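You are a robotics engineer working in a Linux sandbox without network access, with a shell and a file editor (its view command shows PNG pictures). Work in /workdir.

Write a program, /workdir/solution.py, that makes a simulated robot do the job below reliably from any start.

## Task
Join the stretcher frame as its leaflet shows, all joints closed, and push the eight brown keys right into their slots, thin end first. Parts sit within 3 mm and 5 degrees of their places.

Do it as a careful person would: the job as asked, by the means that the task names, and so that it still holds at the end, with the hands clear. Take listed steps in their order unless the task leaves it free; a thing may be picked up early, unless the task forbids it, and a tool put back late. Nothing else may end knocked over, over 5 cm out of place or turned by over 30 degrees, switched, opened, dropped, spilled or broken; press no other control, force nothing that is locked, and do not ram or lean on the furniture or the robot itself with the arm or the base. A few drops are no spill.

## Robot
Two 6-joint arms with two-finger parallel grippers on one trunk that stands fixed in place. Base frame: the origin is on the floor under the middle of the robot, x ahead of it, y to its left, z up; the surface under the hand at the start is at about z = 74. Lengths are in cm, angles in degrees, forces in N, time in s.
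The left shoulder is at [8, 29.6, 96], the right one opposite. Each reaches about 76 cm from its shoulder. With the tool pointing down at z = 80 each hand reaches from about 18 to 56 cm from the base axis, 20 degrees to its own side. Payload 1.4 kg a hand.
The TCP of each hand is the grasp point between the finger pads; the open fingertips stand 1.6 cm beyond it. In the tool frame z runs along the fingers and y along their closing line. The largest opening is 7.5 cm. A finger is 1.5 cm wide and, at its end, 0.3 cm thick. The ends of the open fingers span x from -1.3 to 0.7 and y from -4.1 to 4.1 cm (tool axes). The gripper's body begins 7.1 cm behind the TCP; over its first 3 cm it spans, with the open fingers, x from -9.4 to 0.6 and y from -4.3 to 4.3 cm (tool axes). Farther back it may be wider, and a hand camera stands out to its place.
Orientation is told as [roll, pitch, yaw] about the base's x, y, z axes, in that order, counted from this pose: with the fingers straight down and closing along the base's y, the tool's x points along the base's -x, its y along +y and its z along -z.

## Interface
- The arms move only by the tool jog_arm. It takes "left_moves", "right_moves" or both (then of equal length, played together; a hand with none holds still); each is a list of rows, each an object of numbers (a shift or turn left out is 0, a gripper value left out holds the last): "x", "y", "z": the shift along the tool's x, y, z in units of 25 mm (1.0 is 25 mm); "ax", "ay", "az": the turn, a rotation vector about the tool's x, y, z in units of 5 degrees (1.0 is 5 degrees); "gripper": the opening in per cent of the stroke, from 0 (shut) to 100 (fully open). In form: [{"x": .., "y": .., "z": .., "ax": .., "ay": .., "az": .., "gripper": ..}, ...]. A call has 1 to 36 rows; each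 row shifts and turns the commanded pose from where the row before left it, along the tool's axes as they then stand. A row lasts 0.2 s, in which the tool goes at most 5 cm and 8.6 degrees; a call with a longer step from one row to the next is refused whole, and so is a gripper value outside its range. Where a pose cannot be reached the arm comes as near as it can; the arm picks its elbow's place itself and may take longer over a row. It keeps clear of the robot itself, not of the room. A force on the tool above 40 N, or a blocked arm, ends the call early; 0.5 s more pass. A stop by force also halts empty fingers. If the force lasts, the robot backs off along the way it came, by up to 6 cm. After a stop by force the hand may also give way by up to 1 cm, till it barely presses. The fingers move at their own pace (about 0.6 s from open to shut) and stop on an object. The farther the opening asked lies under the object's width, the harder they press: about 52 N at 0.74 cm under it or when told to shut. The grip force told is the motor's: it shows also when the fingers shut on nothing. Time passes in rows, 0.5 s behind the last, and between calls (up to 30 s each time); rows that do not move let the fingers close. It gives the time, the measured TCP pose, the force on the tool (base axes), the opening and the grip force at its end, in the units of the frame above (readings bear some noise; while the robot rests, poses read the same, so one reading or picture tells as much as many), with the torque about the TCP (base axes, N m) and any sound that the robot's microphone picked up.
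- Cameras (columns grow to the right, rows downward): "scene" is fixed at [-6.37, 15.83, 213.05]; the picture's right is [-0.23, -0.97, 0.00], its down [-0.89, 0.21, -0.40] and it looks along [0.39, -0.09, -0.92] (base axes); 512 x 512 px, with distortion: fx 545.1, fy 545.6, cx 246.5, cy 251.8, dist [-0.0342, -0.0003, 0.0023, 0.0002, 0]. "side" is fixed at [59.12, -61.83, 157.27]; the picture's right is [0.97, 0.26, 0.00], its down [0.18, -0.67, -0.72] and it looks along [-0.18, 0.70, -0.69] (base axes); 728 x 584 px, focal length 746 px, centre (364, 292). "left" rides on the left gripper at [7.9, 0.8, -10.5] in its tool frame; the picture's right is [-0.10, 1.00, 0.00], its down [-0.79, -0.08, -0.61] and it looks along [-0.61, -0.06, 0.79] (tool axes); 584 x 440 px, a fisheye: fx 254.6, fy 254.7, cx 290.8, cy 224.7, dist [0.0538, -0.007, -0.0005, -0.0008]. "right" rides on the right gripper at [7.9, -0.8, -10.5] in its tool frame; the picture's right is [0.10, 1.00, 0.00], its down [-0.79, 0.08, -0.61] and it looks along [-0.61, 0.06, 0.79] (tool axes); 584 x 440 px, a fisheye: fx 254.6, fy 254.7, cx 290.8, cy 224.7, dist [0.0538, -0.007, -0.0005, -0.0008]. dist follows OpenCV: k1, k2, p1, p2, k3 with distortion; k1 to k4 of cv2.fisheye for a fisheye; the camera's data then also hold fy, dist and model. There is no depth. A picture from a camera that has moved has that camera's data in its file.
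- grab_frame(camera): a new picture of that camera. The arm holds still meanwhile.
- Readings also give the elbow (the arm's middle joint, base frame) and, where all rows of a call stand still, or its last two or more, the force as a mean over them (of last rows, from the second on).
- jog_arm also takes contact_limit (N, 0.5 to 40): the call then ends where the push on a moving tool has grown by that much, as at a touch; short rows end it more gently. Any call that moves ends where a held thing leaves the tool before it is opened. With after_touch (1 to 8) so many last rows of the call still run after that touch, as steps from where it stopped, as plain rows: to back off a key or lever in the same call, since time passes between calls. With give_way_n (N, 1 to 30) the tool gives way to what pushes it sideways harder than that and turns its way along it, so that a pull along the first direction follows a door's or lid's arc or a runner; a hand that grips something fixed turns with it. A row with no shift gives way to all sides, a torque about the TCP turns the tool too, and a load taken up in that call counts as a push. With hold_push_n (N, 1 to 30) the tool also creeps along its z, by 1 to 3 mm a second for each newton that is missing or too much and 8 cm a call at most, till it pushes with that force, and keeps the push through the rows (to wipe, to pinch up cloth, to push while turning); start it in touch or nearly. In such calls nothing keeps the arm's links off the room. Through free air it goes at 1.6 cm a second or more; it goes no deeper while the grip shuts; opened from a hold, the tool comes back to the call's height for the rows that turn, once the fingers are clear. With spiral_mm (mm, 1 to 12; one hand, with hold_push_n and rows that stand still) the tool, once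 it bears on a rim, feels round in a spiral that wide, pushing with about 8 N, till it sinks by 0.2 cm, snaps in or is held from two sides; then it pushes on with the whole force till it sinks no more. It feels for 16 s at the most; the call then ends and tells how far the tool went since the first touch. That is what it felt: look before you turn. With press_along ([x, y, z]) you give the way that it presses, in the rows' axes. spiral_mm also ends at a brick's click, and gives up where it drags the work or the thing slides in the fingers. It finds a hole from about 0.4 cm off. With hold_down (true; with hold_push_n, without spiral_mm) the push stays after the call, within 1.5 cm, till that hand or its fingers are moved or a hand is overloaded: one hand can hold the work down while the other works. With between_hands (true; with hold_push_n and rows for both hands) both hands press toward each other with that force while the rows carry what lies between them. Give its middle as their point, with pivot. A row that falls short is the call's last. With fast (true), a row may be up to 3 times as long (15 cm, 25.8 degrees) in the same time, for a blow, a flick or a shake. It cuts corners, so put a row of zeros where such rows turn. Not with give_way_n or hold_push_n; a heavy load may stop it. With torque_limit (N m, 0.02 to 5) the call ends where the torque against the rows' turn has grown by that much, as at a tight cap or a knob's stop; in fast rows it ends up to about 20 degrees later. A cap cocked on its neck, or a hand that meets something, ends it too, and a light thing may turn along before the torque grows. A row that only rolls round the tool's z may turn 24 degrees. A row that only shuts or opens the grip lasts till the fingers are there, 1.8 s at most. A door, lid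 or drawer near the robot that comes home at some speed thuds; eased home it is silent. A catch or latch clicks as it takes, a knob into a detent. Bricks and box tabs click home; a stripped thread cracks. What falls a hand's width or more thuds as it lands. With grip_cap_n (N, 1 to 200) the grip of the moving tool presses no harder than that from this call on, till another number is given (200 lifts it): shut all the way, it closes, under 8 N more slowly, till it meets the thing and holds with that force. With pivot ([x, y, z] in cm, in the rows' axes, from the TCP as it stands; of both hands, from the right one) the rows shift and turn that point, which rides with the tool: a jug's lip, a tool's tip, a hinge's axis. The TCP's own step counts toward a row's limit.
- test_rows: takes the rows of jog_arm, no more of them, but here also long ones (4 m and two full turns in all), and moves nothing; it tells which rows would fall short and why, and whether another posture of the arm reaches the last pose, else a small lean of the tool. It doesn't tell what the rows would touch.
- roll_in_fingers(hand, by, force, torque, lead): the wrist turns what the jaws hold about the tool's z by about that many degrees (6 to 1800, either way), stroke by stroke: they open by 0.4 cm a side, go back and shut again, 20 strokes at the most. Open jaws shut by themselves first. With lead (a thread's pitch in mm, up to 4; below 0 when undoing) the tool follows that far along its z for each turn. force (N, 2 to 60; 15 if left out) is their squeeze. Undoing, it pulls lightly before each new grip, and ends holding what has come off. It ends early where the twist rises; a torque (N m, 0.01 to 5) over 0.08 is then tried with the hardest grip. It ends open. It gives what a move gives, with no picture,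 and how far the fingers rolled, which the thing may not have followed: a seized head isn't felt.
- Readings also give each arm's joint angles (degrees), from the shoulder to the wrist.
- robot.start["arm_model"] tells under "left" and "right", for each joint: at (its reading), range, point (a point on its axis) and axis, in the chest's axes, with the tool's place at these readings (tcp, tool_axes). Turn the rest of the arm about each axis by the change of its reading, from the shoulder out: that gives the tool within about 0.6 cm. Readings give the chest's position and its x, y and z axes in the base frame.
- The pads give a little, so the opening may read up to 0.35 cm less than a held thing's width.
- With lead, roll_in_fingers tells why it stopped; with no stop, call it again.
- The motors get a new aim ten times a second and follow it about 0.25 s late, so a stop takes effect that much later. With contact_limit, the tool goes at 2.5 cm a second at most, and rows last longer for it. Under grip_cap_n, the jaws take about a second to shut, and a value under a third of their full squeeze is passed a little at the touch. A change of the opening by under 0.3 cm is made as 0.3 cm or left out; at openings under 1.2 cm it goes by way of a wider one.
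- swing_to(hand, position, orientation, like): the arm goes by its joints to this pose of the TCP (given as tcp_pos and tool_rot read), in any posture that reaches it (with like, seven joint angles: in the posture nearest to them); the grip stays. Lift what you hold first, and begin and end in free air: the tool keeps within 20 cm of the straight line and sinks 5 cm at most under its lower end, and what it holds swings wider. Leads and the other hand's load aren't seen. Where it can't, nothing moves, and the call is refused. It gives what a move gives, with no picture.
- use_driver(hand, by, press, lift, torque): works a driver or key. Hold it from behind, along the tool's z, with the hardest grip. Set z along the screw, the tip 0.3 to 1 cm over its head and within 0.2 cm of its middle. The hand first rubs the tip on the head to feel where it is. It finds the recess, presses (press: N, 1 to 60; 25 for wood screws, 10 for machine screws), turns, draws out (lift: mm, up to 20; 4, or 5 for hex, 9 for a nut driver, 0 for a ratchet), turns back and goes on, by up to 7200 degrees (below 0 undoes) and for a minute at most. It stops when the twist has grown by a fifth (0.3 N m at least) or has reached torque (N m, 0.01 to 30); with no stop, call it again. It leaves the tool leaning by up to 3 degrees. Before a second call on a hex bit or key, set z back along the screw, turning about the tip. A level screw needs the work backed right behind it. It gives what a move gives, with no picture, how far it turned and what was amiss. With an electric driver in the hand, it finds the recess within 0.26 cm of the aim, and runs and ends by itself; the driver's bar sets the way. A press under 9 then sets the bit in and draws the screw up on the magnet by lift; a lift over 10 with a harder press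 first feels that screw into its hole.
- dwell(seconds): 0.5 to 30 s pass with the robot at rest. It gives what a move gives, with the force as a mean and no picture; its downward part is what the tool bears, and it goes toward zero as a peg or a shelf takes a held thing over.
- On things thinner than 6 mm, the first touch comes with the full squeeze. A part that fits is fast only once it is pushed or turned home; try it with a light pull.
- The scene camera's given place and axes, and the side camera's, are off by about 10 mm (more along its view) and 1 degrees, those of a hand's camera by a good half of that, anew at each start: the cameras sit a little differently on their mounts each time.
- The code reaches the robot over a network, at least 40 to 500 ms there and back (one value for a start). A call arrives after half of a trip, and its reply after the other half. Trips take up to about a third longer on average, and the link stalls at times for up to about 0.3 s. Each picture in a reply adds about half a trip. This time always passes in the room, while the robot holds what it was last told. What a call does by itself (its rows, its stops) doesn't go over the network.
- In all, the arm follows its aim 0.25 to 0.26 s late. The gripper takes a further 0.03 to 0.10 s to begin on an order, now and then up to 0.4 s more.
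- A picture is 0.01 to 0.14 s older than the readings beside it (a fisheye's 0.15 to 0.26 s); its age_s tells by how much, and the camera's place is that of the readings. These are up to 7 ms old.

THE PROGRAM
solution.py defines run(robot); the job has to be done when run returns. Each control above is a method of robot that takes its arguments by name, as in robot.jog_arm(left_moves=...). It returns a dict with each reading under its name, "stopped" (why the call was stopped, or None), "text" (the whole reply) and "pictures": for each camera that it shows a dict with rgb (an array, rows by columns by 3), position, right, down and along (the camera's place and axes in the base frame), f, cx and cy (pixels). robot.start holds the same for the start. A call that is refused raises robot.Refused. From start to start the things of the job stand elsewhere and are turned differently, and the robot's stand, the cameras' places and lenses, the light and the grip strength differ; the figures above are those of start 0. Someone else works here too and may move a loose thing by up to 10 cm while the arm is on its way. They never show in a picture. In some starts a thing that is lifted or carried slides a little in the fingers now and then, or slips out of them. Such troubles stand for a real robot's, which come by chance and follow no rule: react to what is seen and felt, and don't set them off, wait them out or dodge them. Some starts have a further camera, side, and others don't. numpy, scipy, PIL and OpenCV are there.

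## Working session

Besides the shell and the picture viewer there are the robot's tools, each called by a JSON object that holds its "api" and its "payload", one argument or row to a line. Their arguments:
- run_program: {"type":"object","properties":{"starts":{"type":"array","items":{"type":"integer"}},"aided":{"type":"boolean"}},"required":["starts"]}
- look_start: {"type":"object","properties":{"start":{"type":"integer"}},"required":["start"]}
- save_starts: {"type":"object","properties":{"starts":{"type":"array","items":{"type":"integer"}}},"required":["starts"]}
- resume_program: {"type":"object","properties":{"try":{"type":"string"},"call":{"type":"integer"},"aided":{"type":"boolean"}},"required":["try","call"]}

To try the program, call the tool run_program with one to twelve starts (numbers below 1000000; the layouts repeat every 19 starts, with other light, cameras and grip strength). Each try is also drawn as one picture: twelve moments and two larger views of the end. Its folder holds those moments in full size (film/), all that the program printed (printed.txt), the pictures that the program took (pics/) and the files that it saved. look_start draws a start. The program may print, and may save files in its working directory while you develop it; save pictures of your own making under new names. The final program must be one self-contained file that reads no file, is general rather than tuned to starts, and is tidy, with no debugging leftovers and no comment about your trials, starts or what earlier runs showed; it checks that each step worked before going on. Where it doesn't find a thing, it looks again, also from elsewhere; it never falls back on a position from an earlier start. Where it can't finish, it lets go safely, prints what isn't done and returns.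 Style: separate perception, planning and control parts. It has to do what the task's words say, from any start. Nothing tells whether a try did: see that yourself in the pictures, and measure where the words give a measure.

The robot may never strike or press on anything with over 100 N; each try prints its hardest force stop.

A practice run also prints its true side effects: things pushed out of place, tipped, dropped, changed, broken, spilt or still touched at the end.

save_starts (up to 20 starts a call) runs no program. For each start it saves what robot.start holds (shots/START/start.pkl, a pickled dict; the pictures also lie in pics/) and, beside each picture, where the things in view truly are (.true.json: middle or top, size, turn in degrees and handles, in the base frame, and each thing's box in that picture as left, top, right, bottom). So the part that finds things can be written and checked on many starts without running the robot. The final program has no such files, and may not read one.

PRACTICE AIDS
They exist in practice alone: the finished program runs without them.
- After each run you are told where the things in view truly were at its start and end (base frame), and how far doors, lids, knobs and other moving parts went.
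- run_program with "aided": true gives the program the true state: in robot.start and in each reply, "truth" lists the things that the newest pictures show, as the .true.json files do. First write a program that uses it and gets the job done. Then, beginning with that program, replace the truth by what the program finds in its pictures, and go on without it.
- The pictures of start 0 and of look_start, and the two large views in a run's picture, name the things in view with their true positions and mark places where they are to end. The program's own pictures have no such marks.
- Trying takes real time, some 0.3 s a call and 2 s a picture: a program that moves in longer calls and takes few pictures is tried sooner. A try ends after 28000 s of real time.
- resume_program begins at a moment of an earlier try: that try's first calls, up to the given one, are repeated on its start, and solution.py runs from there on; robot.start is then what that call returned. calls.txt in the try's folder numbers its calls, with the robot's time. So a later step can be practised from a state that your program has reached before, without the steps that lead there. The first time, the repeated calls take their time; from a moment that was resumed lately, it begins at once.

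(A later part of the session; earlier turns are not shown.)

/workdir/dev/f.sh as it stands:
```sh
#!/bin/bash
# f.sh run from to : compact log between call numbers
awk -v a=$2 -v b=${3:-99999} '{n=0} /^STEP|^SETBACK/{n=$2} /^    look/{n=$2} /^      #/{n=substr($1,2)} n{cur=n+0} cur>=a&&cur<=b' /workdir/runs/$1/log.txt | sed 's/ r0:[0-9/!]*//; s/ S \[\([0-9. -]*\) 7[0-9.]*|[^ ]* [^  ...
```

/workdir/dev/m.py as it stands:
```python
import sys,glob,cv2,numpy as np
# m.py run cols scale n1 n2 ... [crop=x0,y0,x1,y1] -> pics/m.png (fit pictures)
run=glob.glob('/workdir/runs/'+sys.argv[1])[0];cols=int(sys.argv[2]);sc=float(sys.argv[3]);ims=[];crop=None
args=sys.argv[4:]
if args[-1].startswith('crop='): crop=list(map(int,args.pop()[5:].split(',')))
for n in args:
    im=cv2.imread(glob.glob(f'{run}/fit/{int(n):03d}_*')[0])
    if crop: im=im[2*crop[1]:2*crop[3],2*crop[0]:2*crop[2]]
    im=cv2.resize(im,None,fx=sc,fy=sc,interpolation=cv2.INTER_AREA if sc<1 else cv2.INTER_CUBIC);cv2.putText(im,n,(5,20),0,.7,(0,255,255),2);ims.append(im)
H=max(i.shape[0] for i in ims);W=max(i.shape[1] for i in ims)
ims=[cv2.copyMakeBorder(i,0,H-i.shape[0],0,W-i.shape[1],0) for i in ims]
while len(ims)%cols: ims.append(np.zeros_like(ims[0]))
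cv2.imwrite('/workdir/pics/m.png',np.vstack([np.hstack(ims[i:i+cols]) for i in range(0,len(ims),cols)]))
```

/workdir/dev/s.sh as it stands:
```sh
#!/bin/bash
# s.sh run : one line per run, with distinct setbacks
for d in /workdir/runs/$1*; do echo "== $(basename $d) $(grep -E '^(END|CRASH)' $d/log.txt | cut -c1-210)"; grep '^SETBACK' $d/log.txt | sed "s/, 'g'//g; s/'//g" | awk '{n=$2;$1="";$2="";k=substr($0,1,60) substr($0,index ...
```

```bash
cd /workdir && dev/f.sh 029_start5 60 170 | cut -c1-190 | head -150
```

```text
look 60 left 0.3s L2:73/73 b3:124/137 s4:20/20 s5:102/103 
held b3 [35.77 -8.49 77.02|-0.1 -0.2 0.5] grip [0.16 0.00 0.46|179.5 -0.8 -179.6] T[36.6,-7.7,76.9] 90.0
lay left [35.50 -8.53 75.70|0.0 0.0 -0.0]
#61 l n=1 [35.63,-10.09,77.79] r=[-4.2,-3.9,-0.1] F=[-0.6,1.6,-1.0] w=2.53
#62 l n=1 [35.85,-10.26,78.29] r=[-4.5,-4.2,0.0] F=[-1.4,2.5,0.1] w=2.53
#63 l n=4 [35.75,-10.16,76.82] r=[-4.3,-4.0,0.0] F=[-0.9,0.6,0.0] w=2.53
#64 l n=2 [35.75,-10.15,76.82] r=[-4.2,-4.0,0.0] F=[0.1,1.0,-0.2] w=3.83
#65 l n=6 [35.81,-10.12,80.7] r=[-4.1,-3.9,0.0] F=[-0.8,-0.4,-0.7] w=3.83
look 66 left 0.4s L2:117/117 b3:176/183 s4:31/31 s5:102/102 
STEP 66 t=148.7 S1(68.1,-4.6,-81)f2.0 L2(27.1,16.1,-90)f6.6 b3(35.4,-8.5,-1)f0.0 s4(43.4,30.4,3)f3.2 s5(53.5,19.8,3)f3.9
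bring S1[68.06 -4.63 75.70|0.0 0.0 -80.7]
bring s4[43.39 30.38 75.70|-0.0 0.0 2.7]
take s4[43.39 30.38 75.70|-0.0 0.0 2.7] left hold(at0.1 flip0 p0 sk0)
#67 l n=18 [44.93,30.85,80.93] r=[0.1,-5.1,2.6] F=[-1.7,-0.8,-0.1] w=4.83
look 68 left 0.2s S1:79/79 s4:170/171 s5:98/98 
#69 l n=3 [45.02,30.96,79.74] r=[0.1,-5.3,2.6] F=[-1.1,-1.0,0.1] w=4.83
#70 l n=1 [44.85,30.95,79.54] r=[0.1,-5.1,2.6] F=[0.7,0.1,0.7] w=4.83
#71 l n=8 [45.02,30.99,75.97] r=[0.1,-5.2,2.6] F=[-1.0,-0.6,0.0] w=4.83
#72 l n=2 [45.0,31.02,76.01] r=[0.0,-5.4,2.7] F=[3.6,0.4,3.4] w=3.17
#73 l n=3 [44.97,31.0,76.62] r=[0.1,-5.4,2.7] F=[0.3,-0.2,-1.0] w=3.17
look 74 left 0.2s S1:81/81 s4:131/147 s5:86/88 
held s4 [43.31 30.39 76.25|-0.2 0.4 2.7] grip [0.20 -0.00 0.46|179.8 -0.5 -179.8] T[44.7,30.8,76.2] 92.0
#75 l n=5 [39.92,28.75,77.17] r=[0.1,-5.6,0.1] F=[-0.7,0.4,-1.0] w=3.17
look 76 left 0.4s S1:48/48 L2:173/207 s4:137/147 s5:27/27 
held s4 [38.32 28.36 76.79|-0.1 0.2 0.3] grip [0.20 -0.00 0.47|179.7 -0.6 -179.8] T[39.7,28.9,76.8] 90.0
lay left [38.30 28.27 75.70|0.0 0.0 -0.0]
#77 l n=1 [39.96,28.64,77.24] r=[0.1,-5.7,-0.1] F=[0.2,0.7,-2.2] w=3.17
#78 l n=3 [39.97,28.65,76.36] r=[0.1,-5.9,-0.1] F=[-0.3,0.7,-0.3] w=3.17
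#79 l n=1 [39.87,28.64,76.18] r=[0.1,-5.8,-0.1] F=[-1.0,0.0,0.8] w=3.17
#80 l n=2 [39.87,28.67,76.15] r=[0.1,-5.8,-0.1] F=[-0.9,-0.5,0.2] w=4.46
#81 l n=6 [39.81,28.68,80.2] r=[0.1,-5.7,-0.1] F=[0.3,-0.7,-0.9] w=4.46
look 82 left 0.4s S1:46/46 L2:233/285 b3:21/21 s4:182/185 s5:16/20 
STEP 82 t=170.3 S1(68.1,-4.7,-81)f2.7 L2(27.2,16.1,-90)f6.9 b3(35.4,-8.5,-1)f0.0 s4(38.3,28.2,0)f3.2 s5(53.5,19.8,3)f3.9
bring S1[68.05 -4.66 75.70|0.0 0.0 -80.7]
bring s5[53.50 19.81 75.70|-0.0 0.0 2.8]
take s5[53.50 19.81 75.70|-0.0 0.0 2.8] left hold(at-1.4 flip0 p12 sk0)
#83 l n=9 [52.38,19.63,81.86] r=[-1.8,-17.3,2.7] F=[0.2,-0.1,0.6] w=4.75
look 84 left 0.2s S1:112/113 s4:106/108 s5:175/182 
#85 l n=4 [52.39,19.5,80.17] r=[-1.8,-17.3,2.6] F=[-1.1,0.7,1.3] w=4.75
#86 l n=8 [53.2,19.51,76.69] r=[-1.8,-17.3,2.8] F=[0.0,0.4,-0.3] w=4.75
#87 l n=2 [53.23,19.51,76.66] r=[-1.7,-17.4,2.8] F=[0.0,-0.3,2.9] w=3.17
#88 l n=3 [53.12,19.5,77.29] r=[-1.6,-17.2,2.7] F=[2.8,-0.3,-1.9] w=3.17
look 89 left 0.2s S1:94/94 s4:93/107 s5:157/165 
held s5 [53.31 19.70 76.07|0.0 0.3 2.8] grip [-1.52 0.00 0.95|-179.9 -12.1 179.7] T[54.5,20.2,76.2] 92.0
#90 l n=15 [58.69,30.23,78.33] r=[5.5,-14.4,-61.2] F=[-3.5,0.3,-0.7] w=3.17
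look 91 left 0.2s L2:56/56 b3:71/74 s4:142/149 s5:156/165 
held s5 [57.83 28.36 77.31|0.7 0.4 -59.4] grip [-1.52 0.00 0.95|-179.8 -12.1 179.7] T[59.1,28.7,77.3] 30.0
lay left [57.90 28.27 75.70|0.0 0.0 -60.0]
#92 l n=1 [58.78,30.16,78.32] r=[4.5,-15.1,-61.9] F=[1.8,-1.1,0.7] w=3.17
#93 l n=1 [58.58,30.11,78.04] r=[4.4,-14.7,-61.9] F=[4.6,0.4,-1.8] w=3.17
#94 l n=4 [58.89,30.06,77.16] r=[4.8,-14.9,-62.0] F=[0.6,-0.1,-0.7] w=3.17
#95 l n=1 [58.78,30.02,76.73] r=[4.7,-14.8,-62.0] F=[1.0,-0.4,-0.3] w=3.17
#96 l n=2 [58.77,30.01,76.71] r=[4.7,-14.8,-62.0] F=[0.8,0.3,0.8] w=4.47
#97 l n=6 [58.34,30.97,80.77] r=[4.7,-14.7,-61.7] F=[3.8,-1.0,-0.3] w=4.47
look 98 left 0.2s S1:43/43 L2:75/75 b3:68/71 s4:134/137 s5:180/181 
STEP 98 t=193.4 S1(68.1,-4.6,-81)f3.1 L2(27.1,16.1,-90)f8.0 b3(35.4,-8.5,-1)f0.0 s4(38.3,28.3,0)f4.2 s5(57.8,28.3,-60)f3.9
bring S1[68.06 -4.58 75.70|0.0 0.0 -80.6]
pull S1[68.06 -4.58 75.70|0.0 0.0 -80.6] left hold(at-5.6 flip1 p30 sk34) c6.3
#99 l n=26 [69.4,1.71,83.43] r=[-44.5,25.2,78.4] F=[-2.5,1.4,1.2] w=0.0
look 100 left 0.1s S1:222/234 s5:180/181! 
#101 l n=4 [69.35,1.32,81.57] r=[-44.5,25.3,78.2] F=[-2.8,1.0,1.3] w=0.0
look 102 left 0.1s S1:212/225 s5:180/181! 
#103 l n=6 [69.56,1.24,80.88] r=[-45.3,25.3,77.9] F=[-1.9,0.2,5.7] w=0.0
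#104 l n=7 [69.81,1.14,80.95] r=[-48.2,25.3,77.0] F=[-3.0,2.1,13.1] w=0.0
#105 l n=11 [66.43,0.55,81.76] r=[-52.4,25.9,76.5] F=[0.2,3.4,8.7] w=0.0
#106 l n=8 [64.49,0.52,83.6] r=[-44.8,25.6,78.6] F=[1.4,0.0,-0.8] w=0.0
look 107 left 0.2s s4:134/137! 
STEP 107 t=211.4 S1(65.0,-5.4,-68)f3.3 L2(27.1,16.1,-90)f8.0 b3(35.4,-8.5,-1)f0.0 s4(38.2,28.3,0)f4.2 s5(57.7,28.4,-60)f3.9
bring S1[65.04 -5.43 75.70|0.0 0.0 -67.7]
take S1[65.04 -5.43 75.70|0.0 0.0 -67.7] left hold(at-4.4 flip0 p45 sk8)
#108 l n=26 [62.12,2.0,83.3] r=[17.8,-47.9,-80.2] F=[2.0,-0.5,0.0] w=4.75
look 109 left 0.8s b3:71/73 k8:9/18! LOST S1
SETBACK 109 the part has moved ['join','g','bring','g','take','hover']
STEP 109 t=218.1 L2(27.1,16.1,-90)f8.0 b3(35.4,-8.5,-1)f0.0 s4(38.2,28.3,0)f4.2 s5(57.8,28.4,-60)f3.9
view [65.04 -5.43 74.  ]
#110 l n=33 [18.6,54.49,97.17] r=[4.8,-2.5,-0.5] F=[1.1,1.2,0.7] w=4.75
#111 r n=26 [63.66,-9.28,87.39] r=[37.1,1.1,-71.4] F=[-2.4,0.3,0.2] w=7.5
look 112 right 0.6s S1:126/167 s5:180/181!
STEP 112 t=232.4 S1(65.1,-5.1,-81)f0.1 L2(27.1,16.0,-90)f8.0 b3(35.4,-8.6,-1)f0.0 s4(38.3,28.2,0)f4.2 s5(57.8,28.3,-60)f3.9
bring S1[65.06 -5.07 75.70|0.0 0.0 -81.1]
take S1[65.06 -5.07 75.70|0.0 0.0 -81.1] left hold(at-4.4 flip0 p45 sk15)
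#113 r n=26 [19.32,-50.15,96.88] r=[1.7,1.2,-1.9] F=[1.5,-0.9,0.0] w=7.5
#114 l n=32 [63.37,3.45,83.67] r=[28.2,-44.5,-100.3] F=[0.4,0.0,0.3] w=5.05
look 115 left 0.4s S1:109/113 b3:101/101 
#116 l n=4 [63.56,3.12,82.06] r=[28.8,-44.3,-101.6] F=[-3.5,1.9,0.6] w=5.05
look 117 left 0.3s S1:108/109 b3:102/104 k8:5/9 
#118 l n=10 [64.99,-0.59,78.76] r=[29.7,-44.4,-103.0] F=[-3.8,1.6,1.9] w=5.05
#119 l n=1 [64.81,-0.41,78.34] r=[28.1,-44.6,-101.4] F=[3.4,-1.6,-1.0] w=5.05
#120 l n=1 [65.05,-0.45,78.82] r=[28.8,-44.7,-101.8] F=[-2.8,1.4,1.1] w=5.05
#121 l n=2 [65.21,-0.76,79.4] r=[29.8,-45.7,-103.0] F=[1.7,-0.9,5.0] w=3.36
#122 l n=3 [65.1,-0.65,79.65] r=[29.1,-45.6,-102.4] F=[-2.3,0.9,-0.2] w=3.36
look 123 left 0.4s S1:78/79 b3:56/61 k9:2/10! 
held S1 [65.32 -4.91 75.97|16.2 0.3 -81.4] grip [-2.20 0.07 4.94|-178.8 -46.3 179.9] T[66.2,-5.2,76.1] 98.0
#124 l n=25 [47.28,6.23,80.34] r=[-5.6,-48.6,3.6] F=[-1.2,0.3,-1.4] w=3.36
look 125 left 0.4s S1:78/80 b3:50/51 s4:30/30 s5:155/156 k11:5/9 
held S1 [51.64 7.22 76.69|1.3 2.2 0.0] grip [-2.19 0.07 4.95|-178.8 -46.3 179.9] T[53.6,7.7,76.7] 179.0
lay left [52.30 6.80 75.70|0.0 0.0 -0.0]
#126 l n=2 [47.83,5.92,80.25] r=[-7.4,-50.6,5.4] F=[-0.3,0.3,-0.7] w=3.36
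#127 l n=1 [47.85,5.98,80.18] r=[-7.4,-50.6,5.4] F=[0.3,0.1,-1.3] w=3.36
#128 l n=3 [47.83,5.88,79.22] r=[-7.5,-50.6,5.3] F=[-0.5,0.2,-1.6] w=3.36
#129 l n=2 [48.18,5.71,79.51] r=[-9.1,-51.6,6.5] F=[-0.8,0.0,-1.0] w=4.67
#130 l n=7 [44.5,5.7,82.9] r=[-7.8,-51.0,5.5] F=[2.9,-0.7,-0.9] w=4.67
look 131 left 0.5s S1:104/107 b3:69/70 s4:37/40 s5:148/149 k13:7/14!
STEP 131 t=270.1 S1(52.7,6.7,0)f0.1 L2(27.1,16.0,-90)f8.0 b3(35.4,-8.6,-1)f0.0 s4(38.2,28.2,0)f4.2 s5(57.8,28.3,-60)f4.3
bring S1[52.68 6.72 75.70|-0.0 0.0 0.0]
take S1[52.68 6.72 75.70|-0.0 0.0 0.0] left hold(at0.1 flip0 p12 sk0)
#132 l n=9 [52.61,5.98,81.91] r=[-1.9,-16.3,0.7] F=[-3.6,1.8,0.2] w=4.67
look 133 left 0.6s b3:39/42 s4:24/27 s5:117/165 k10:5/20! 
#134 l n=4 [52.94,6.02,80.4] r=[-2.5,-16.8,0.2] F=[2.9,-2.9,-0.2] w=4.67
look 135 left 0.5s b3:36/39 s5:142/144 k13:7/14!
#136 l n=8 [53.66,6.06,77.13] r=[-2.6,-17.1,0.3] F=[-2.9,1.4,-0.1] w=4.67
#137 l n=1 [53.78,5.94,76.86] r=[-2.6,-17.2,0.3] F=[-2.8,1.7,1.2] w=4.67
#138 l n=2 [53.82,5.94,76.87] r=[-2.7,-17.2,0.2] F=[1.7,-0.7,1.3] w=3.36
#139 l n=4 [53.53,6.04,77.66] r=[-1.7,-16.6,0.2] F=[4.1,-1.7,-2.7] w=3.36
look 140 left 0.3s S1:113/119 s5:123/125 k13:7/14!
held S1 [52.42 7.04 76.56|0.9 0.9 0.4] grip [-0.05 0.04 0.45|179.8 -12.4 179.9] T[53.9,7.6,76.2] 180.0
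#141 l n=20 [50.76,15.49,85.28] r=[-4.4,-12.0,90.3] F=[-2.4,0.6,-1.7] w=3.36
look 142 left 0.2s S1:99/116 L2:187/194 s4:93/106 s5:85/88 k13:7/14!
held S1 [49.28 15.81 84.39|0.7 -1.0 89.7] grip [-0.05 0.04 0.46|179.7 -12.5 179.9] T[50.6,16.8,84.2] -91.0
lay left [49.50 16.00 75.70|0.0 0.0 90.0]
#143 l n=1 [50.9,15.8,85.2] r=[-5.2,-11.1,91.0] F=[2.7,-1.0,-1.4] w=3.36
#144 l n=1 [51.0,15.66,85.37] r=[-5.5,-11.1,90.9] F=[-0.6,0.1,-2.8] w=3.36
#145 l n=14 [50.96,15.62,76.87] r=[-5.5,-11.0,90.9] F=[-0.2,0.3,-1.0] w=3.36
#146 l n=1 [50.88,15.49,76.69] r=[-5.3,-10.9,90.8] F=[-1.6,-0.2,-1.1] w=3.36
#147 l n=2 [51.04,15.47,76.76] r=[-5.4,-10.8,90.8] F=[-2.2,1.1,1.5] w=4.67
#148 l n=7 [50.7,14.6,81.1] r=[-4.7,-11.4,90.8] F=[-0.2,-0.3,-1.0] w=4.67
look 149 left 0.4s L2:167/181 s4:69/92 s5:81/85 k13:7/14!
STEP 149 t=298.6 S1(49.6,16.0,90)f0.1 L2(27.1,16.0,-90)f8.0 b3(35.5,-8.8,-0)f0.0 s4(38.5,28.2,-0)f4.5 s5(57.8,28.3,-60)f4.9
view [48.   16.02 75.76] [-1.   -0.01 -0.  ]
#150 l n=21 [37.72,11.44,85.8] r=[0.0,-44.3,-29.6] F=[1.4,-0.3,0.2] w=7.46
look 151 left 0.5s S1:180/301 L2:88/96 b3:131/135 s4:54/56 s5:90/93 k12:4/12!
STEP 151 t=304.1  keys 
bring S1[49.14 16.69 75.70|0.0 0.0 -89.7]
take S1[49.14 16.69 75.70|0.0 0.0 -89.7] left hold(at0.1 flip0 p0 sk0)
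#152 l n=14 [50.33,16.1,81.96] r=[4.7,-1.4,-89.8] F=[0.1,-0.7,0.7] w=4.75
look 153 left 0.4s L2:176/200 s4:105/128 s5:110/112 k12:4/12!
#154 l n=5 [50.26,16.44,79.82] r=[4.7,-1.9,-90.1] F=[-1.0,0.2,0.8] w=4.75
#155 l n=1 [50.41,16.38,79.84] r=[4.8,-1.9,-90.2] F=[-3.0,0.7,1.0] w=4.75
#156 l n=8 [50.36,16.29,76.27] r=[4.6,-1.8,-90.3] F=[-1.8,0.1,0.2] w=4.75
#157 l n=2 [50.52,16.3,76.29] r=[5.1,-1.9,-90.2] F=[0.2,0.3,1.9] w=3.36
#158 l n=4 [50.22,16.39,77.13] r=[4.1,-1.2,-90.1] F=[-0.8,-0.1,-2.7] w=3.36
look 159 left 0.2s S1:127/128 L2:144/172 s4:86/101 s5:130/132 k12:4/12!
held S1 [49.02 16.90 76.64|-1.3 0.9 -89.5] grip [0.01 0.03 0.13|179.6 0.0 -180.0] T[50.2,17.2,76.3] -90.0
#160 l n=36 [50.11,16.37,84.16] r=[3.7,-1.0,-81.5] F=[-0.3,0.2,0.7] w=0.0 g=45.0 EVENT ['stopped in row 6 (left hand): the held thing left the tool; the commanded pose is now the measured on
SETBACK 160 stopped in row 6 (left hand): the held thing left the tool; the commanded pose is now the measured one ['join','g','bring','carry','move','play','send']
#161 l n=2 [50.11,16.37,84.17] r=[3.7,-1.0,-81.5] F=[-0.4,0.1,-0.2] w=4.0
STEP 161 t=321.3 L2(27.1,16.0,-90)f8.0 b3(35.5,-8.8,-1)f0.0 s4(38.5,28.2,0)f4.9 s5(57.8,28.3,-60)f5.2
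view [48.87 16.79 74.  ]
#162 l n=9 [46.42,15.29,88.98] r=[24.9,-0.9,-109.9] F=[2.5,-1.5,-0.2] w=7.5
look 163 left 0.8s L2:152/168 b3:44/45 s4:130/161 s5:38/40 LOST S1
```

```bash
cd /workdir && python3 dev/m.py 029_start5 3 0.9 102 107 109 112 115 123 && grep -A9 '^  pull' runs/029_start{1,15,16}/log.txt | grep -v look | sed 's/runs.029_//; s/.log.txt//; s/ t=[0-9.]*//' | cut -c1-150 | head -70
```

```text
start1:  pull S2[67.56 9.67 75.70|0.0 0.0 -90.7] left hold(at-6.1 flip1 p0 sk34) c2.8
start1-      #97 l n=30 p=[68.93, 14.86, 82.2] r=[-37.4, -0.9, 88.3] F=[0.4, 0.5, 0.1] w=0.0 g=43.5 
start1-      #99 l n=4 p=[68.99, 14.48, 80.18] r=[-37.4, -0.9, 88.2] F=[-0.2, 0.7, 0.5] w=0.0 g=44.0 
start1-      #100 l n=1 p=[68.94, 14.59, 80.09] r=[-37.2, -0.9, 88.3] F=[1.9, 0.1, 0.1] w=0.0 g=43.8 
start1-      #101 l n=1 p=[68.8, 14.54, 79.92] r=[-37.0, -1.0, 88.2] F=[3.8, -1.9, -0.8] w=0.0 g=43.5 
start1-      #103 l n=1 p=[68.81, 14.59, 80.29] r=[-37.2, -0.9, 88.3] F=[2.4, -0.5, -1.6] w=0.0 g=44.1 
start1-      #104 l n=1 p=[68.98, 14.63, 80.54] r=[-37.5, -0.8, 88.3] F=[-1.4, 0.8, -0.3] w=0.0 g=43.7 
start1-      #105 l n=1 p=[69.0, 14.47, 80.6] r=[-37.6, -0.8, 88.2] F=[2.0, 1.0, 0.1] w=0.0 g=43.5 
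--
start1:  pull s5[74.14 51.25 75.70|0.0 0.0 -97.3] left hold(at5.6 flip0 p0 sk50) c6.7
start1-      #211 l n=21 p=[74.16, 44.93, 82.73] r=[53.0, 2.8, -97.1] F=[2.2, 0.8, -0.1] w=0.0 g=44.2 
start1-      #213 l n=4 p=[74.58, 45.02, 80.7] r=[53.0, 2.8, -97.2] F=[-3.8, -0.6, 0.2] w=0.0 g=43.5 
start1-      #214 l n=1 p=[74.53, 45.22, 80.67] r=[53.0, 2.8, -97.2] F=[1.1, 0.9, -0.2] w=0.0 g=43.7 
start1-      #215 l n=1 p=[74.43, 45.23, 80.48] r=[52.8, 2.7, -97.2] F=[2.0, -0.3, -0.3] w=0.0 g=43.3 
start1-      #217 l n=1 p=[74.49, 45.17, 80.98] r=[53.0, 3.1, -97.5] F=[2.8, 1.1, -1.6] w=0.0 g=44.2 
start1-      #218 l n=1 p=[74.37, 45.2, 80.83] r=[52.8, 3.1, -97.5] F=[3.0, 0.9, -0.5] w=0.0 g=43.8 
start1-      #219 l n=1 p=[74.45, 45.35, 81.05] r=[53.0, 3.2, -97.4] F=[-1.2, 0.2, -1.0] w=0.0 g=43.8 
--
start15:  pull b4[72.05 26.05 75.70|-0.0 0.0 93.2] left hold(at0.1 flip0 p0 sk-50) c6.3
start15-      #220 l n=20 p=[74.27, 25.08, 81.63] r=[-51.2, 1.2, 95.1] F=[-2.6, -0.2, 1.0] w=0.0 g=36.8 
start15-      #222 l n=4 p=[74.41, 24.93, 79.79] r=[-50.7, 1.8, 95.4] F=[1.0, 0.3, 1.3] w=0.0 g=37.0 
start15-      #223 l n=1 p=[74.34, 24.94, 79.64] r=[-50.7, 1.7, 95.4] F=[0.6, 0.1, 0.4] w=0.0 g=36.7 
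start15-      #224 l n=6 p=[74.31, 25.04, 78.38] r=[-50.7, 1.7, 95.5] F=[-2.5, 0.1, 1.3] w=0.0 g=37.3 
start15-      #225 l n=7 p=[74.52, 24.93, 78.2] r=[-53.1, 2.2, 95.5] F=[-0.2, 0.2, 3.7] w=0.0 g=36.3 
start15-      #226 l n=15 p=[67.87, 24.61, 78.22] r=[-54.3, 2.7, 95.8] F=[2.6, 0.7, 2.1] w=0.0 g=37.0 
start15-      #227 l n=8 p=[66.9, 24.53, 81.86] r=[-51.1, 2.2, 95.8] F=[2.0, 0.9, -0.8] w=0.0 g=36.9 
--
start16:  pull S1[70.59 -2.76 75.70|-0.0 -0.0 88.7] right hold(at-6.1 flip1 p0 sk-50) c6.8
start16-      #84 l n=24 p=[18.01, 52.75, 96.97] r=[3.8, -1.1, -1.9] F=[0.8, 0.0, 0.5] w=4.45 g=0.0 
start16-      #85 r n=32 p=[72.28, -10.24, 80.36] r=[48.4, -1.3, -90.1] F=[0.9, 0.5, 0.4] w=0.0 g=44.4 
start16-      #87 r n=4 p=[72.32, -10.29, 78.53] r=[48.5, -1.7, -90.4] F=[-2.2, -0.3, 0.4] w=0.0 g=44.1 
start16-      #88 r n=6 p=[72.32, -10.26, 77.33] r=[48.6, -1.6, -90.4] F=[0.6, 0.1, 0.1] w=0.0 g=43.9 
start16-      #89 r n=7 p=[72.42, -10.16, 76.96] r=[50.9, -1.0, -91.0] F=[-0.5, -0.2, 3.4] w=0.0 g=44.2 
start16-      #90 r n=15 p=[65.86, -9.91, 77.06] r=[52.0, 0.0, -91.5] F=[4.6, 0.5, 1.3] w=0.0 g=44.3 
start16-      #91 r n=8 p=[64.83, -10.13, 80.81] r=[49.0, -1.3, -91.2] F=[2.0, 0.3, -0.9] w=0.0 g=43.9 
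--
start16:  pull S1[65.47 -2.27 75.70|0.0 -0.0 75.7] right hold(at-17.9 flip0 p0 sk-30) c3.2
start16-      #124 r n=32 p=[62.76, -21.69, 80.54] r=[-27.7, 0.7, 76.8] F=[-0.9, -0.2, 0.4] w=0.0 g=40.6 
start16-      #126 r n=4 p=[63.08, -21.67, 78.96] r=[-27.2, 1.5, 77.1] F=[-2.2, -0.8, 0.9] w=0.0 g=40.7 
start16-      #127 r n=1 p=[63.08, -21.69, 78.67] r=[-28.1, 1.6, 77.0] F=[4.4, 1.5, -0.7] w=0.0 g=40.0 
start16-      #128 r n=1 p=[63.16, -21.54, 78.83] r=[-28.3, 1.6, 77.1] F=[-0.3, -1.0, -1.1] w=0.0 g=40.4 
start16-      #130 r n=1 p=[63.18, -21.55, 79.09] r=[-28.3, 1.5, 77.0] F=[0.3, -0.6, -1.5] w=0.0 g=40.9 
start16-      #131 r n=6 p=[63.23, -21.54, 78.29] r=[-28.4, 1.5, 77.0] F=[-1.5, 0.1, 0.7] w=0.0 g=39.7 
start16-      #132 r n=7 p=[63.26, -21.53, 77.31] r=[-29.7, 1.4, 76.9] F=[0.3, -0.7, 2.1] w=0.0 g=40.4 
```

View /workdir/pics/m.png

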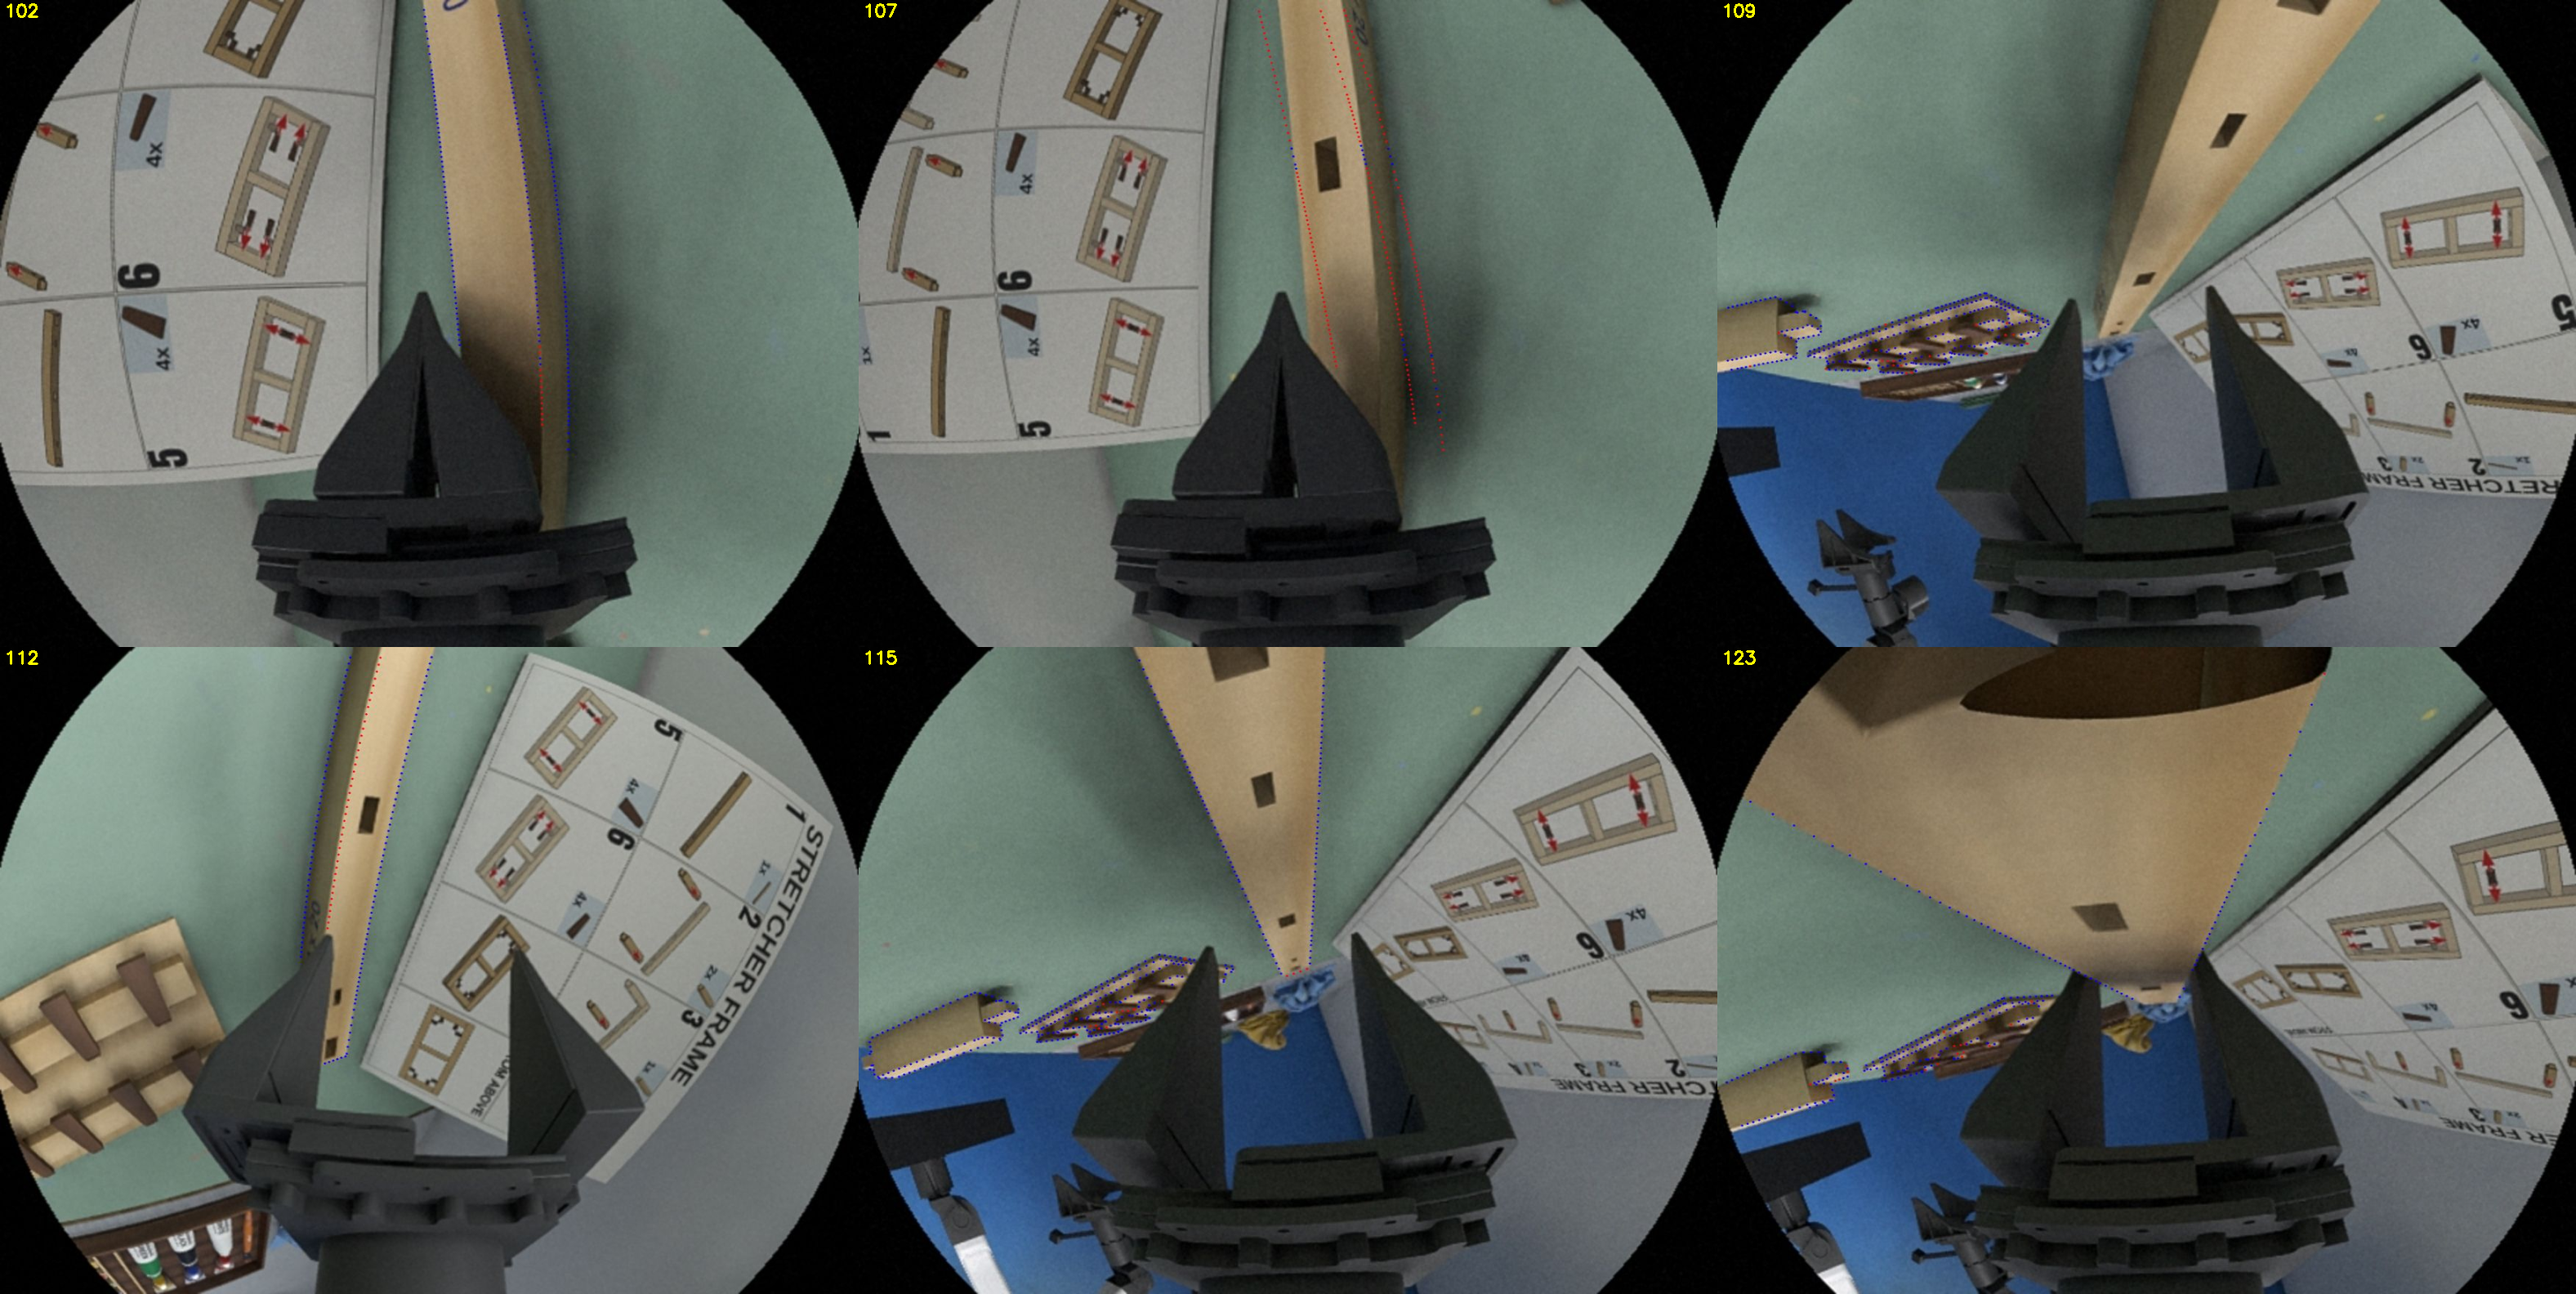

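```bash
cd /workdir && dev/s.sh 029 | cut -c1-200 | grep '==' ; n=$(grep '^END' runs/029_start14/log.txt | awk '{print $2}'); W=170 dev/f.sh 029_start14 $((n-42)) $n | grep -v '^look.*scene' | cut -c1-175; grep -c 'held thing left' runs/02[0-9]*/log.txt | grep -v ':0'
```

```text
== 029_start0 END 985 s3[ 0.03  0.09 -0.2 ] s5[ 0.09  0.09 -0.07] b4[-0.    0.1   0.07] L2[0.12 0.13 0.02] keys 2.36 2.50 2.40 2.40 2.39 2.41 2.35 2.41 1524s cpu 115
== 029_start1 END 696 b3[ 0.37  1.17 -2.09] keys 2.43 1205s cpu 82
== 029_start14 END 1031 s3[ 0.19  0.07 -1.13] s5[ 0.18  0.09 -1.24] b4[ 0.24  0.07 -1.21] L1[ 0.38  0.16 -0.  ] keys 2.34 2.36 2.40 2.40 2.42 2.39 2.40 2.41 1614s cpu 117
== 029_start15 END 1056 s3[ 0.25  0.13 -1.7 ] s5[ 0.22  0.14 -1.72] b4[ 0.32  0.15 -1.74] L2[0.48 0.24 0.08] keys 2.27 2.40 2.39 2.39 2.41 2.39 2.41 2.39 1630s cpu 117
== 029_start16 END 1139 s3[-0.32  0.11  1.82] s4[-0.27  0.12  1.82] b5[-0.28  0.13  1.75] L2[-0.53  0.18  0.1 ] keys 2.16 2.26 2.37 2.34 2.40 2.39 2.41 1828s cpu 143
== 029_start2 END 969 s3[-0.03  0.07  0.04] s4[-0.01  0.03 -0.03] b5[-0.06  0.03  0.11] L1[-0.01  0.1   0.05] keys 2.50 2.39 2.42 2.28 2.41 2.42 2.38 2.41 1484s cpu 118
== 029_start3 END 863 s3[ 0.24  0.08 -1.68] s5[ 0.24  0.13 -1.8 ] b4[ 0.24  0.12 -1.66] L2[0.49 0.18 0.05] keys 2.32 2.54 2.43 2.45 2.42 2.41 2.44 1462s cpu 110
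== 029_start5 END 1407 S1(50.7,16.2,-85)f8.0 L2(26.9,16.1,-89)f7.6 b3(35.5,-8.5,-1)f0.0 s4(41.4,2.7,4)f0.0 s5(58.8,28.8,-71)f8.0 2074s cpu 226
look 989 left 0.3s L1:108/110 S2:155/170 b4:178/190 
held L1 [41.18 24.24 75.70|-0.3 0.1 -84.5] grip [3.06 0.02 0.44|-179.9 -0.0 -179.7] T[41.7,23.5,75.7] 95.0 misfit [0.24 0.17 0.06] off 0.02 S[58.09 25.60 95.4]
ease left
#990 l n=2 [41.73,20.0,75.96] r=[1.1,-1.2,-83.9] F=[-1.8,0.8,1.3] w=3.59
#991 l n=3 [42.01,20.04,75.99] r=[1.0,-1.2,-83.7] F=[-1.7,0.3,0.5] w=3.59
glide left -0.45
#992 l n=5 [42.1,20.18,75.93] r=[0.0,-1.0,-83.4] F=[-2.7,0.6,1.0] w=3.59
#993 l n=5 [42.28,20.22,75.94] r=[-0.9,-1.0,-83.1] F=[-3.9,-0.1,0.7] w=3.61
#994 l n=4 [42.57,20.24,75.96] r=[-1.1,-1.1,-83.0] F=[-4.2,0.3,0.5] w=3.61
look 995 left 0.2s L1:108/113 S2:149/158 b4:187/197 
held L1 [41.71 24.37 75.70|-0.0 0.0 -83.7] grip [3.19 -0.18 0.42|-177.3 0.2 -179.9] T[42.1,23.5,75.7] 96.0 misfit [0.47 0.24 0.22] off 0.11 S[58.70 25.70 96.1]
glide left -0.45
#996 l n=5 [43.05,20.32,75.98] r=[-1.2,-1.1,-82.8] F=[-4.7,0.2,0.9] w=3.61
#997 l n=3 [43.29,20.36,75.93] r=[-1.3,-1.1,-82.7] F=[-3.8,0.4,0.9] w=3.61
look 998 left 0.3s L1:104/113 S2:154/161 b4:187/197 
held L1 [42.40 24.47 75.70|-0.0 0.0 -83.1] grip [3.19 -0.19 0.40|-177.1 0.2 179.8] T[42.8,23.6,75.7] 97.0 misfit [0.6  0.23 0.17] off 0.15 S[59.38 25.88 96.7]
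#999 l n=2 [43.21,20.29,75.97] r=[0.1,-1.6,-83.1] F=[1.6,-0.5,-0.4] w=3.59
#1000 l n=2 [43.35,20.34,75.96] r=[0.5,-1.5,-83.1] F=[1.2,-0.3,-0.6] w=4.88
#1001 l n=7 [43.64,20.41,80.52] r=[0.7,-1.6,-83.2] F=[1.3,-1.1,-1.3] w=4.88
look 1002 left 0.2s L1:152/156 S2:187/191 b4:169/178 s5:7/7
STEP 1002 t=1684.9 s3[ 0.18  0.03 -1.26] s5[ 0.09  0.12 -1.23] b4[ 0.22  0.13 -1.54] L1[0.59 0.21 0.13] keys 2.35 2.36 2.40 2.41 2.42 2.40 2.41 2.41
close_up
view [49.11 40.61 76.67]
#1003 l n=11 [53.7,37.77,86.42] r=[41.5,-1.3,-79.2] F=[1.4,0.6,1.2] w=7.49
look 1004 left 0.3s L1:144/145 S2:167/177 s3:140/144 b4:26/28 
view [52.66  9.2  76.66]
#1005 l n=26 [51.93,12.74,86.74] r=[-22.6,0.7,70.3] F=[-2.7,1.0,0.1] w=7.49
look 1006 left 0.3s L1:162/169 S2:167/181 b4:67/76 s5:102/104
STEP 1006 t=1695.2 s3[ 0.22  0.09 -1.52] s5[ 0.2   0.06 -1.67] b4[ 0.22  0.09 -1.71] L1[0.44 0.16 0.08] keys 2.35 2.36 2.40 2.40 2.42 2.40 2.41 2.41
close_up
slide L1[42.30 24.26 75.70|0.0 0.0 -83.1] left hold(at3.1 flip0 p0 sk0) c0.2
take L1[42.30 24.26 75.70|0.0 0.0 -83.1] left hold(at3.1 flip0 p0 sk0)
#1007 l n=26 [43.14,20.11,81.27] r=[1.6,-1.6,-82.2] F=[-2.2,0.6,-0.1] w=4.79
look 1008 left 0.3s L1:160/162 S2:184/187 b4:157/161 s5:14/14
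#1009 l n=4 [42.88,20.02,79.56] r=[1.5,-1.4,-82.6] F=[0.0,0.9,1.2] w=4.79
#1010 l n=1 [42.85,20.06,79.38] r=[1.4,-1.3,-82.6] F=[-0.6,-0.5,0.7] w=4.79
#1011 l n=1 [42.98,20.1,79.42] r=[1.5,-1.4,-82.6] F=[-2.4,0.9,-0.1] w=4.79
#1012 l n=8 [43.04,20.16,76.08] r=[1.5,-1.4,-82.7] F=[-0.5,0.0,1.2] w=4.79
#1013 l n=2 [43.01,20.28,76.04] r=[1.5,-1.4,-82.7] F=[2.2,-2.5,2.4] w=3.19
look 1014 left 0.2s L1:104/104 S2:163/171 b4:181/190 
held L1 [42.29 24.28 75.71|0.1 0.0 -83.3] grip [3.09 0.00 0.46|-179.8 -0.1 179.9] T[42.8,23.6,75.7] 97.0 misfit [ 0.43  0.22 -0.03] off -0.03 S[59.24 25.85 96.8]
ease left
#1015 l n=2 [43.04,20.27,75.99] r=[1.5,-1.1,-82.8] F=[-1.2,-0.2,0.4] w=3.59
#1016 l n=3 [43.25,20.3,76.02] r=[1.3,-1.2,-82.7] F=[-2.0,0.6,0.4] w=3.59
glide left -0.45
#1017 l n=5 [43.31,20.41,75.98] r=[0.3,-1.1,-82.4] F=[-4.1,0.2,-0.1] w=3.61
#1018 l n=5 [43.46,20.48,75.95] r=[-0.8,-1.0,-82.2] F=[-4.0,0.8,1.9] w=3.63
#1019 l n=4 [43.97,20.5,76.0] r=[-0.6,-1.1,-82.1] F=[-4.4,0.0,-0.1] w=3.61
look 1020 left 0.3s L1:113/116 S2:159/166 b4:187/196 
held L1 [43.04 24.54 75.70|0.0 0.0 -82.7] grip [3.17 -0.18 0.46|-177.8 0.2 179.9] T[43.4,23.6,75.7] 97.0 misfit [0.64 0.24 0.17] off 0.15 S[60.03 26.01 97.1]
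glide left -0.45
#1021 l n=5 [44.53,20.56,75.98] r=[-0.8,-1.0,-82.0] F=[-4.0,-0.1,0.0] w=3.61
look 1022 left 0.2s L1:109/115 S2:154/162 b4:185/197 
held L1 [43.60 24.60 75.70|-0.0 0.0 -82.7] grip [3.16 -0.18 0.45|-177.6 0.2 180.0] T[44.0,23.7,75.7] 97.0 misfit [0.52 0.21 0.15] off 0.17 S[60.54 26.21 97.2]
#1023 l n=2 [44.45,20.53,76.11] r=[0.5,-1.4,-82.3] F=[1.6,-0.8,-0.7] w=3.59
#1024 l n=2 [44.62,20.53,76.13] r=[1.0,-1.3,-82.5] F=[1.3,-0.4,-0.2] w=4.88
#1025 l n=6 [44.8,20.66,80.62] r=[1.1,-1.4,-82.3] F=[-0.8,0.3,-0.4] w=4.88
look 1026 left 0.2s L1:152/156 S2:184/190 b4:166/174 s5:7/7
STEP 1026 t=1724.6 s3[ 0.09  0.17 -1.19] s5[-0.   -0.04 -1.22] b4[ 0.16  0.12 -1.05] L1[0.51 0.17 0.09] keys 2.34 2.36 2.40 2.40 2.42 2.40 2.41 2.41
close_up
view [50.18 40.86 76.67]
#1027 l n=31 [51.63,46.22,86.55] r=[-22.1,0.1,110.4] F=[0.9,0.6,0.7] w=7.49
look 1028 left 0.2s L1:118/130 S2:71/83 s3:116/138 
view [54.05  9.5  76.66]
#1029 l n=16 [57.49,10.57,87.0] r=[-22.7,1.1,70.6] F=[-2.1,0.5,-0.2] w=7.49
look 1030 left 0.4s L1:217/235 S2:141/156 b4:52/57 s5:114/120 
STEP 1030 t=1736.8 s3[ 0.19  0.07 -1.13] s5[ 0.18  0.09 -1.24] b4[ 0.24  0.07 -1.21] L1[ 0.38  0.16 -0.  ] keys 2.34 2.36 2.40 2.40 2.42 2.39 2.40 2.41
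close_up
#1031 l n=25 [18.42,52.02,96.91] r=[1.6,-0.8,0.7] F=[1.7,0.6,0.2] w=7.49
END 1031 s3[ 0.19  0.07 -1.13] s5[ 0.18  0.09 -1.24] b4[ 0.24  0.07 -1.21] L1[ 0.38  0.16 -0.  ] keys 2.34 2.36 2.40 2.40 2.42 2.39 2.40 2.41 1614s cpu 117
runs/029_start5/log.txt:4
```

```bash
cd /workdir && dev/s.sh 029 | grep -v '^==.*start[02] ' | cut -c1-170 | sed 's/END.*//'; grep -n 'bring k\|lay \|SETBACK' runs/029_start3/log.txt | tail -48 | head -30 | cut -c1-130
```

```text
   1x @ 869:  a key does not go in [key_up, bring, enter][key_up, bring, enter]
== 029_start1 
   2x @ 23 37:  right hand out of reach, approached as far as the arm can [get_acquainted, see_holes, view, reach, move, play, send]
   1x @ 94:  the fingers are blocked [join, bring, take, descend][join, bring, take, descend]
== 029_start14 
   1x @ 665:  the part has moved [key_up, bring, take, hover][key_up, bring, take, hover]
== 029_start15 
   1x @ 24:  right hand out of reach, approached as far as the arm can [get_acquainted, see_holes, view, reach, move, play, send]
== 029_start16 
   2x @ 105 305:  the part has slid in the fingers [join, bring, lift, look_[join, bring, lift, look_at_load]
   1x @ 113:  the fingers are blocked [join, bring, take, descend][join, bring, take, descend]
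   1x @ 121:  stopped in row 9 (right hand): the force on the tool chang[join, bring, take, descend, steer, nudge, play, send]
   1x @ 322:  the part has slid in the fingers [join, bring, carry, look[join, bring, carry, look_at_load]
   1x @ 695:  a key does not go in [key_up, bring, enter][key_up, bring, enter]
   1x @ 959:  the fingers are blocked [key_up, bring, enter, descend][key_up, bring, enter, descend]
   8x @ 965 967 969 971:  a key cant be taken where it lies [key_up, bring][key_up, bring]
   6x @ 1133 1133 1133 1133:  no hand reaches the part [key_up, hold_for][key_up, hold_for]
== 029_start3 
   1x @ 402:  the arm would be stretched [key_up, bring, enter, steer, n[key_up, bring, enter, steer, nudge, play]
   12x @ 697 700 769 772:  left hand out of reach, approached as far as the arm can [[key_up, bring, take, hover, reach, move, play, send]
== 029_start5 
   1x @ 109:  the part has moved [join, bring, take, hover][join, bring, take, hover]
   1x @ 160:  stopped in row 6 (left hand): the held thing left the tool[join, bring, carry, move, play, send]
   2x @ 254 742:  left hand out of reach, approached as far as the arm can [[join, slide, slide, line_up, steer, nudge, play, send]
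   4x @ 451 557 665 957:  the arm would be stretched [join, slide, slide, line_up, s[join, slide, slide, line_up, steer, nudge, play]
   1x @ 975:  stopped in row 7 (right hand): the held thing left the too[join, bring, bring, carry, move, play, send]
   32x @ 993 1006 1017 1029:  the part has slid in the fingers [join, bring, bring, lift[join, bring, bring, lift, look_at_load]
106:  lay left [43.50 18.00 75.70|0.0 0.0 90.0]
128:  lay left [32.34 36.28 75.70|0.0 0.0 -179.8]
190:  lay left [32.35 -0.24 75.70|0.0 0.0 -0.4]
256:  lay left [32.58 18.16 75.70|0.0 0.0 -0.1]
369: bring k11[39.45 -10.13 75.87|-0.0 0.0 -92.4]
386:  lay right [26.70 -9.60 74.25|0.0 0.0 -90.0]
397: bring k11[26.68 -9.54 74.25|0.0 -0.0 -90.0]
452: bring k6[44.53 -10.39 75.87|-0.0 0.0 -92.8]
475:  lay right [26.70 -9.60 74.25|0.0 0.0 -90.0]
486: bring k6[26.65 -9.55 74.25|-0.0 -0.0 -89.6]
551: bring k10[34.09 -9.94 75.87|0.0 0.0 -93.0]
571:SETBACK 402 the arm would be stretched ['key_up', 'g', 'bring', 'g', 'enter', 'steer', 'nudge', 'play']
576:  lay right [21.10 -0.40 74.25|0.0 0.0 -90.0]
587: bring k10[21.01 -0.45 74.25|0.0 0.0 -89.8]
655: bring k12[49.73 -10.74 75.87|-0.0 0.0 -92.9]
676:  lay right [23.90 -9.60 74.25|0.0 0.0 180.0]
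687: bring k12[23.90 -9.47 74.25|0.0 -0.0 178.6]
749: bring k8[38.92 -18.17 75.87|-0.0 0.0 -92.9]
824: bring k7[33.71 -17.91 75.87|0.0 0.0 -93.0]
927: bring k9[44.13 -18.44 75.87|-0.0 0.0 -92.8]
946:  lay right [23.90 -15.73 74.25|0.0 0.0 -0.0]
956: bring k9[23.85 -15.60 74.25|0.0 0.0 0.5]
960:SETBACK 697 left hand out of reach, approached as far as the arm can ['key_up', 'g', 'bring', 'g', 'take', 'hover', 'reach', '
964: bring k9[23.86 -15.60 74.25|-0.0 0.0 0.6]
967:SETBACK 700 left hand out of reach, approached as far as the arm can ['key_up', 'g', 'bring', 'g', 'take', 'hover', 'reach', '
969: bring k13[49.33 -18.69 75.87|-0.0 0.0 -92.8]
990:  lay right [23.90 -9.60 74.25|0.0 0.0 -30.0]
1000: bring k13[23.75 -9.37 74.25|-0.0 0.0 -29.8]
1058: bring k9[23.87 -15.60 74.25|0.0 0.0 0.7]
1061:SETBACK 769 left hand out of reach, approached as far as the arm can ['key_up', 'g', 'bring', 'g', 'take', 'hover', 'reach', 
```

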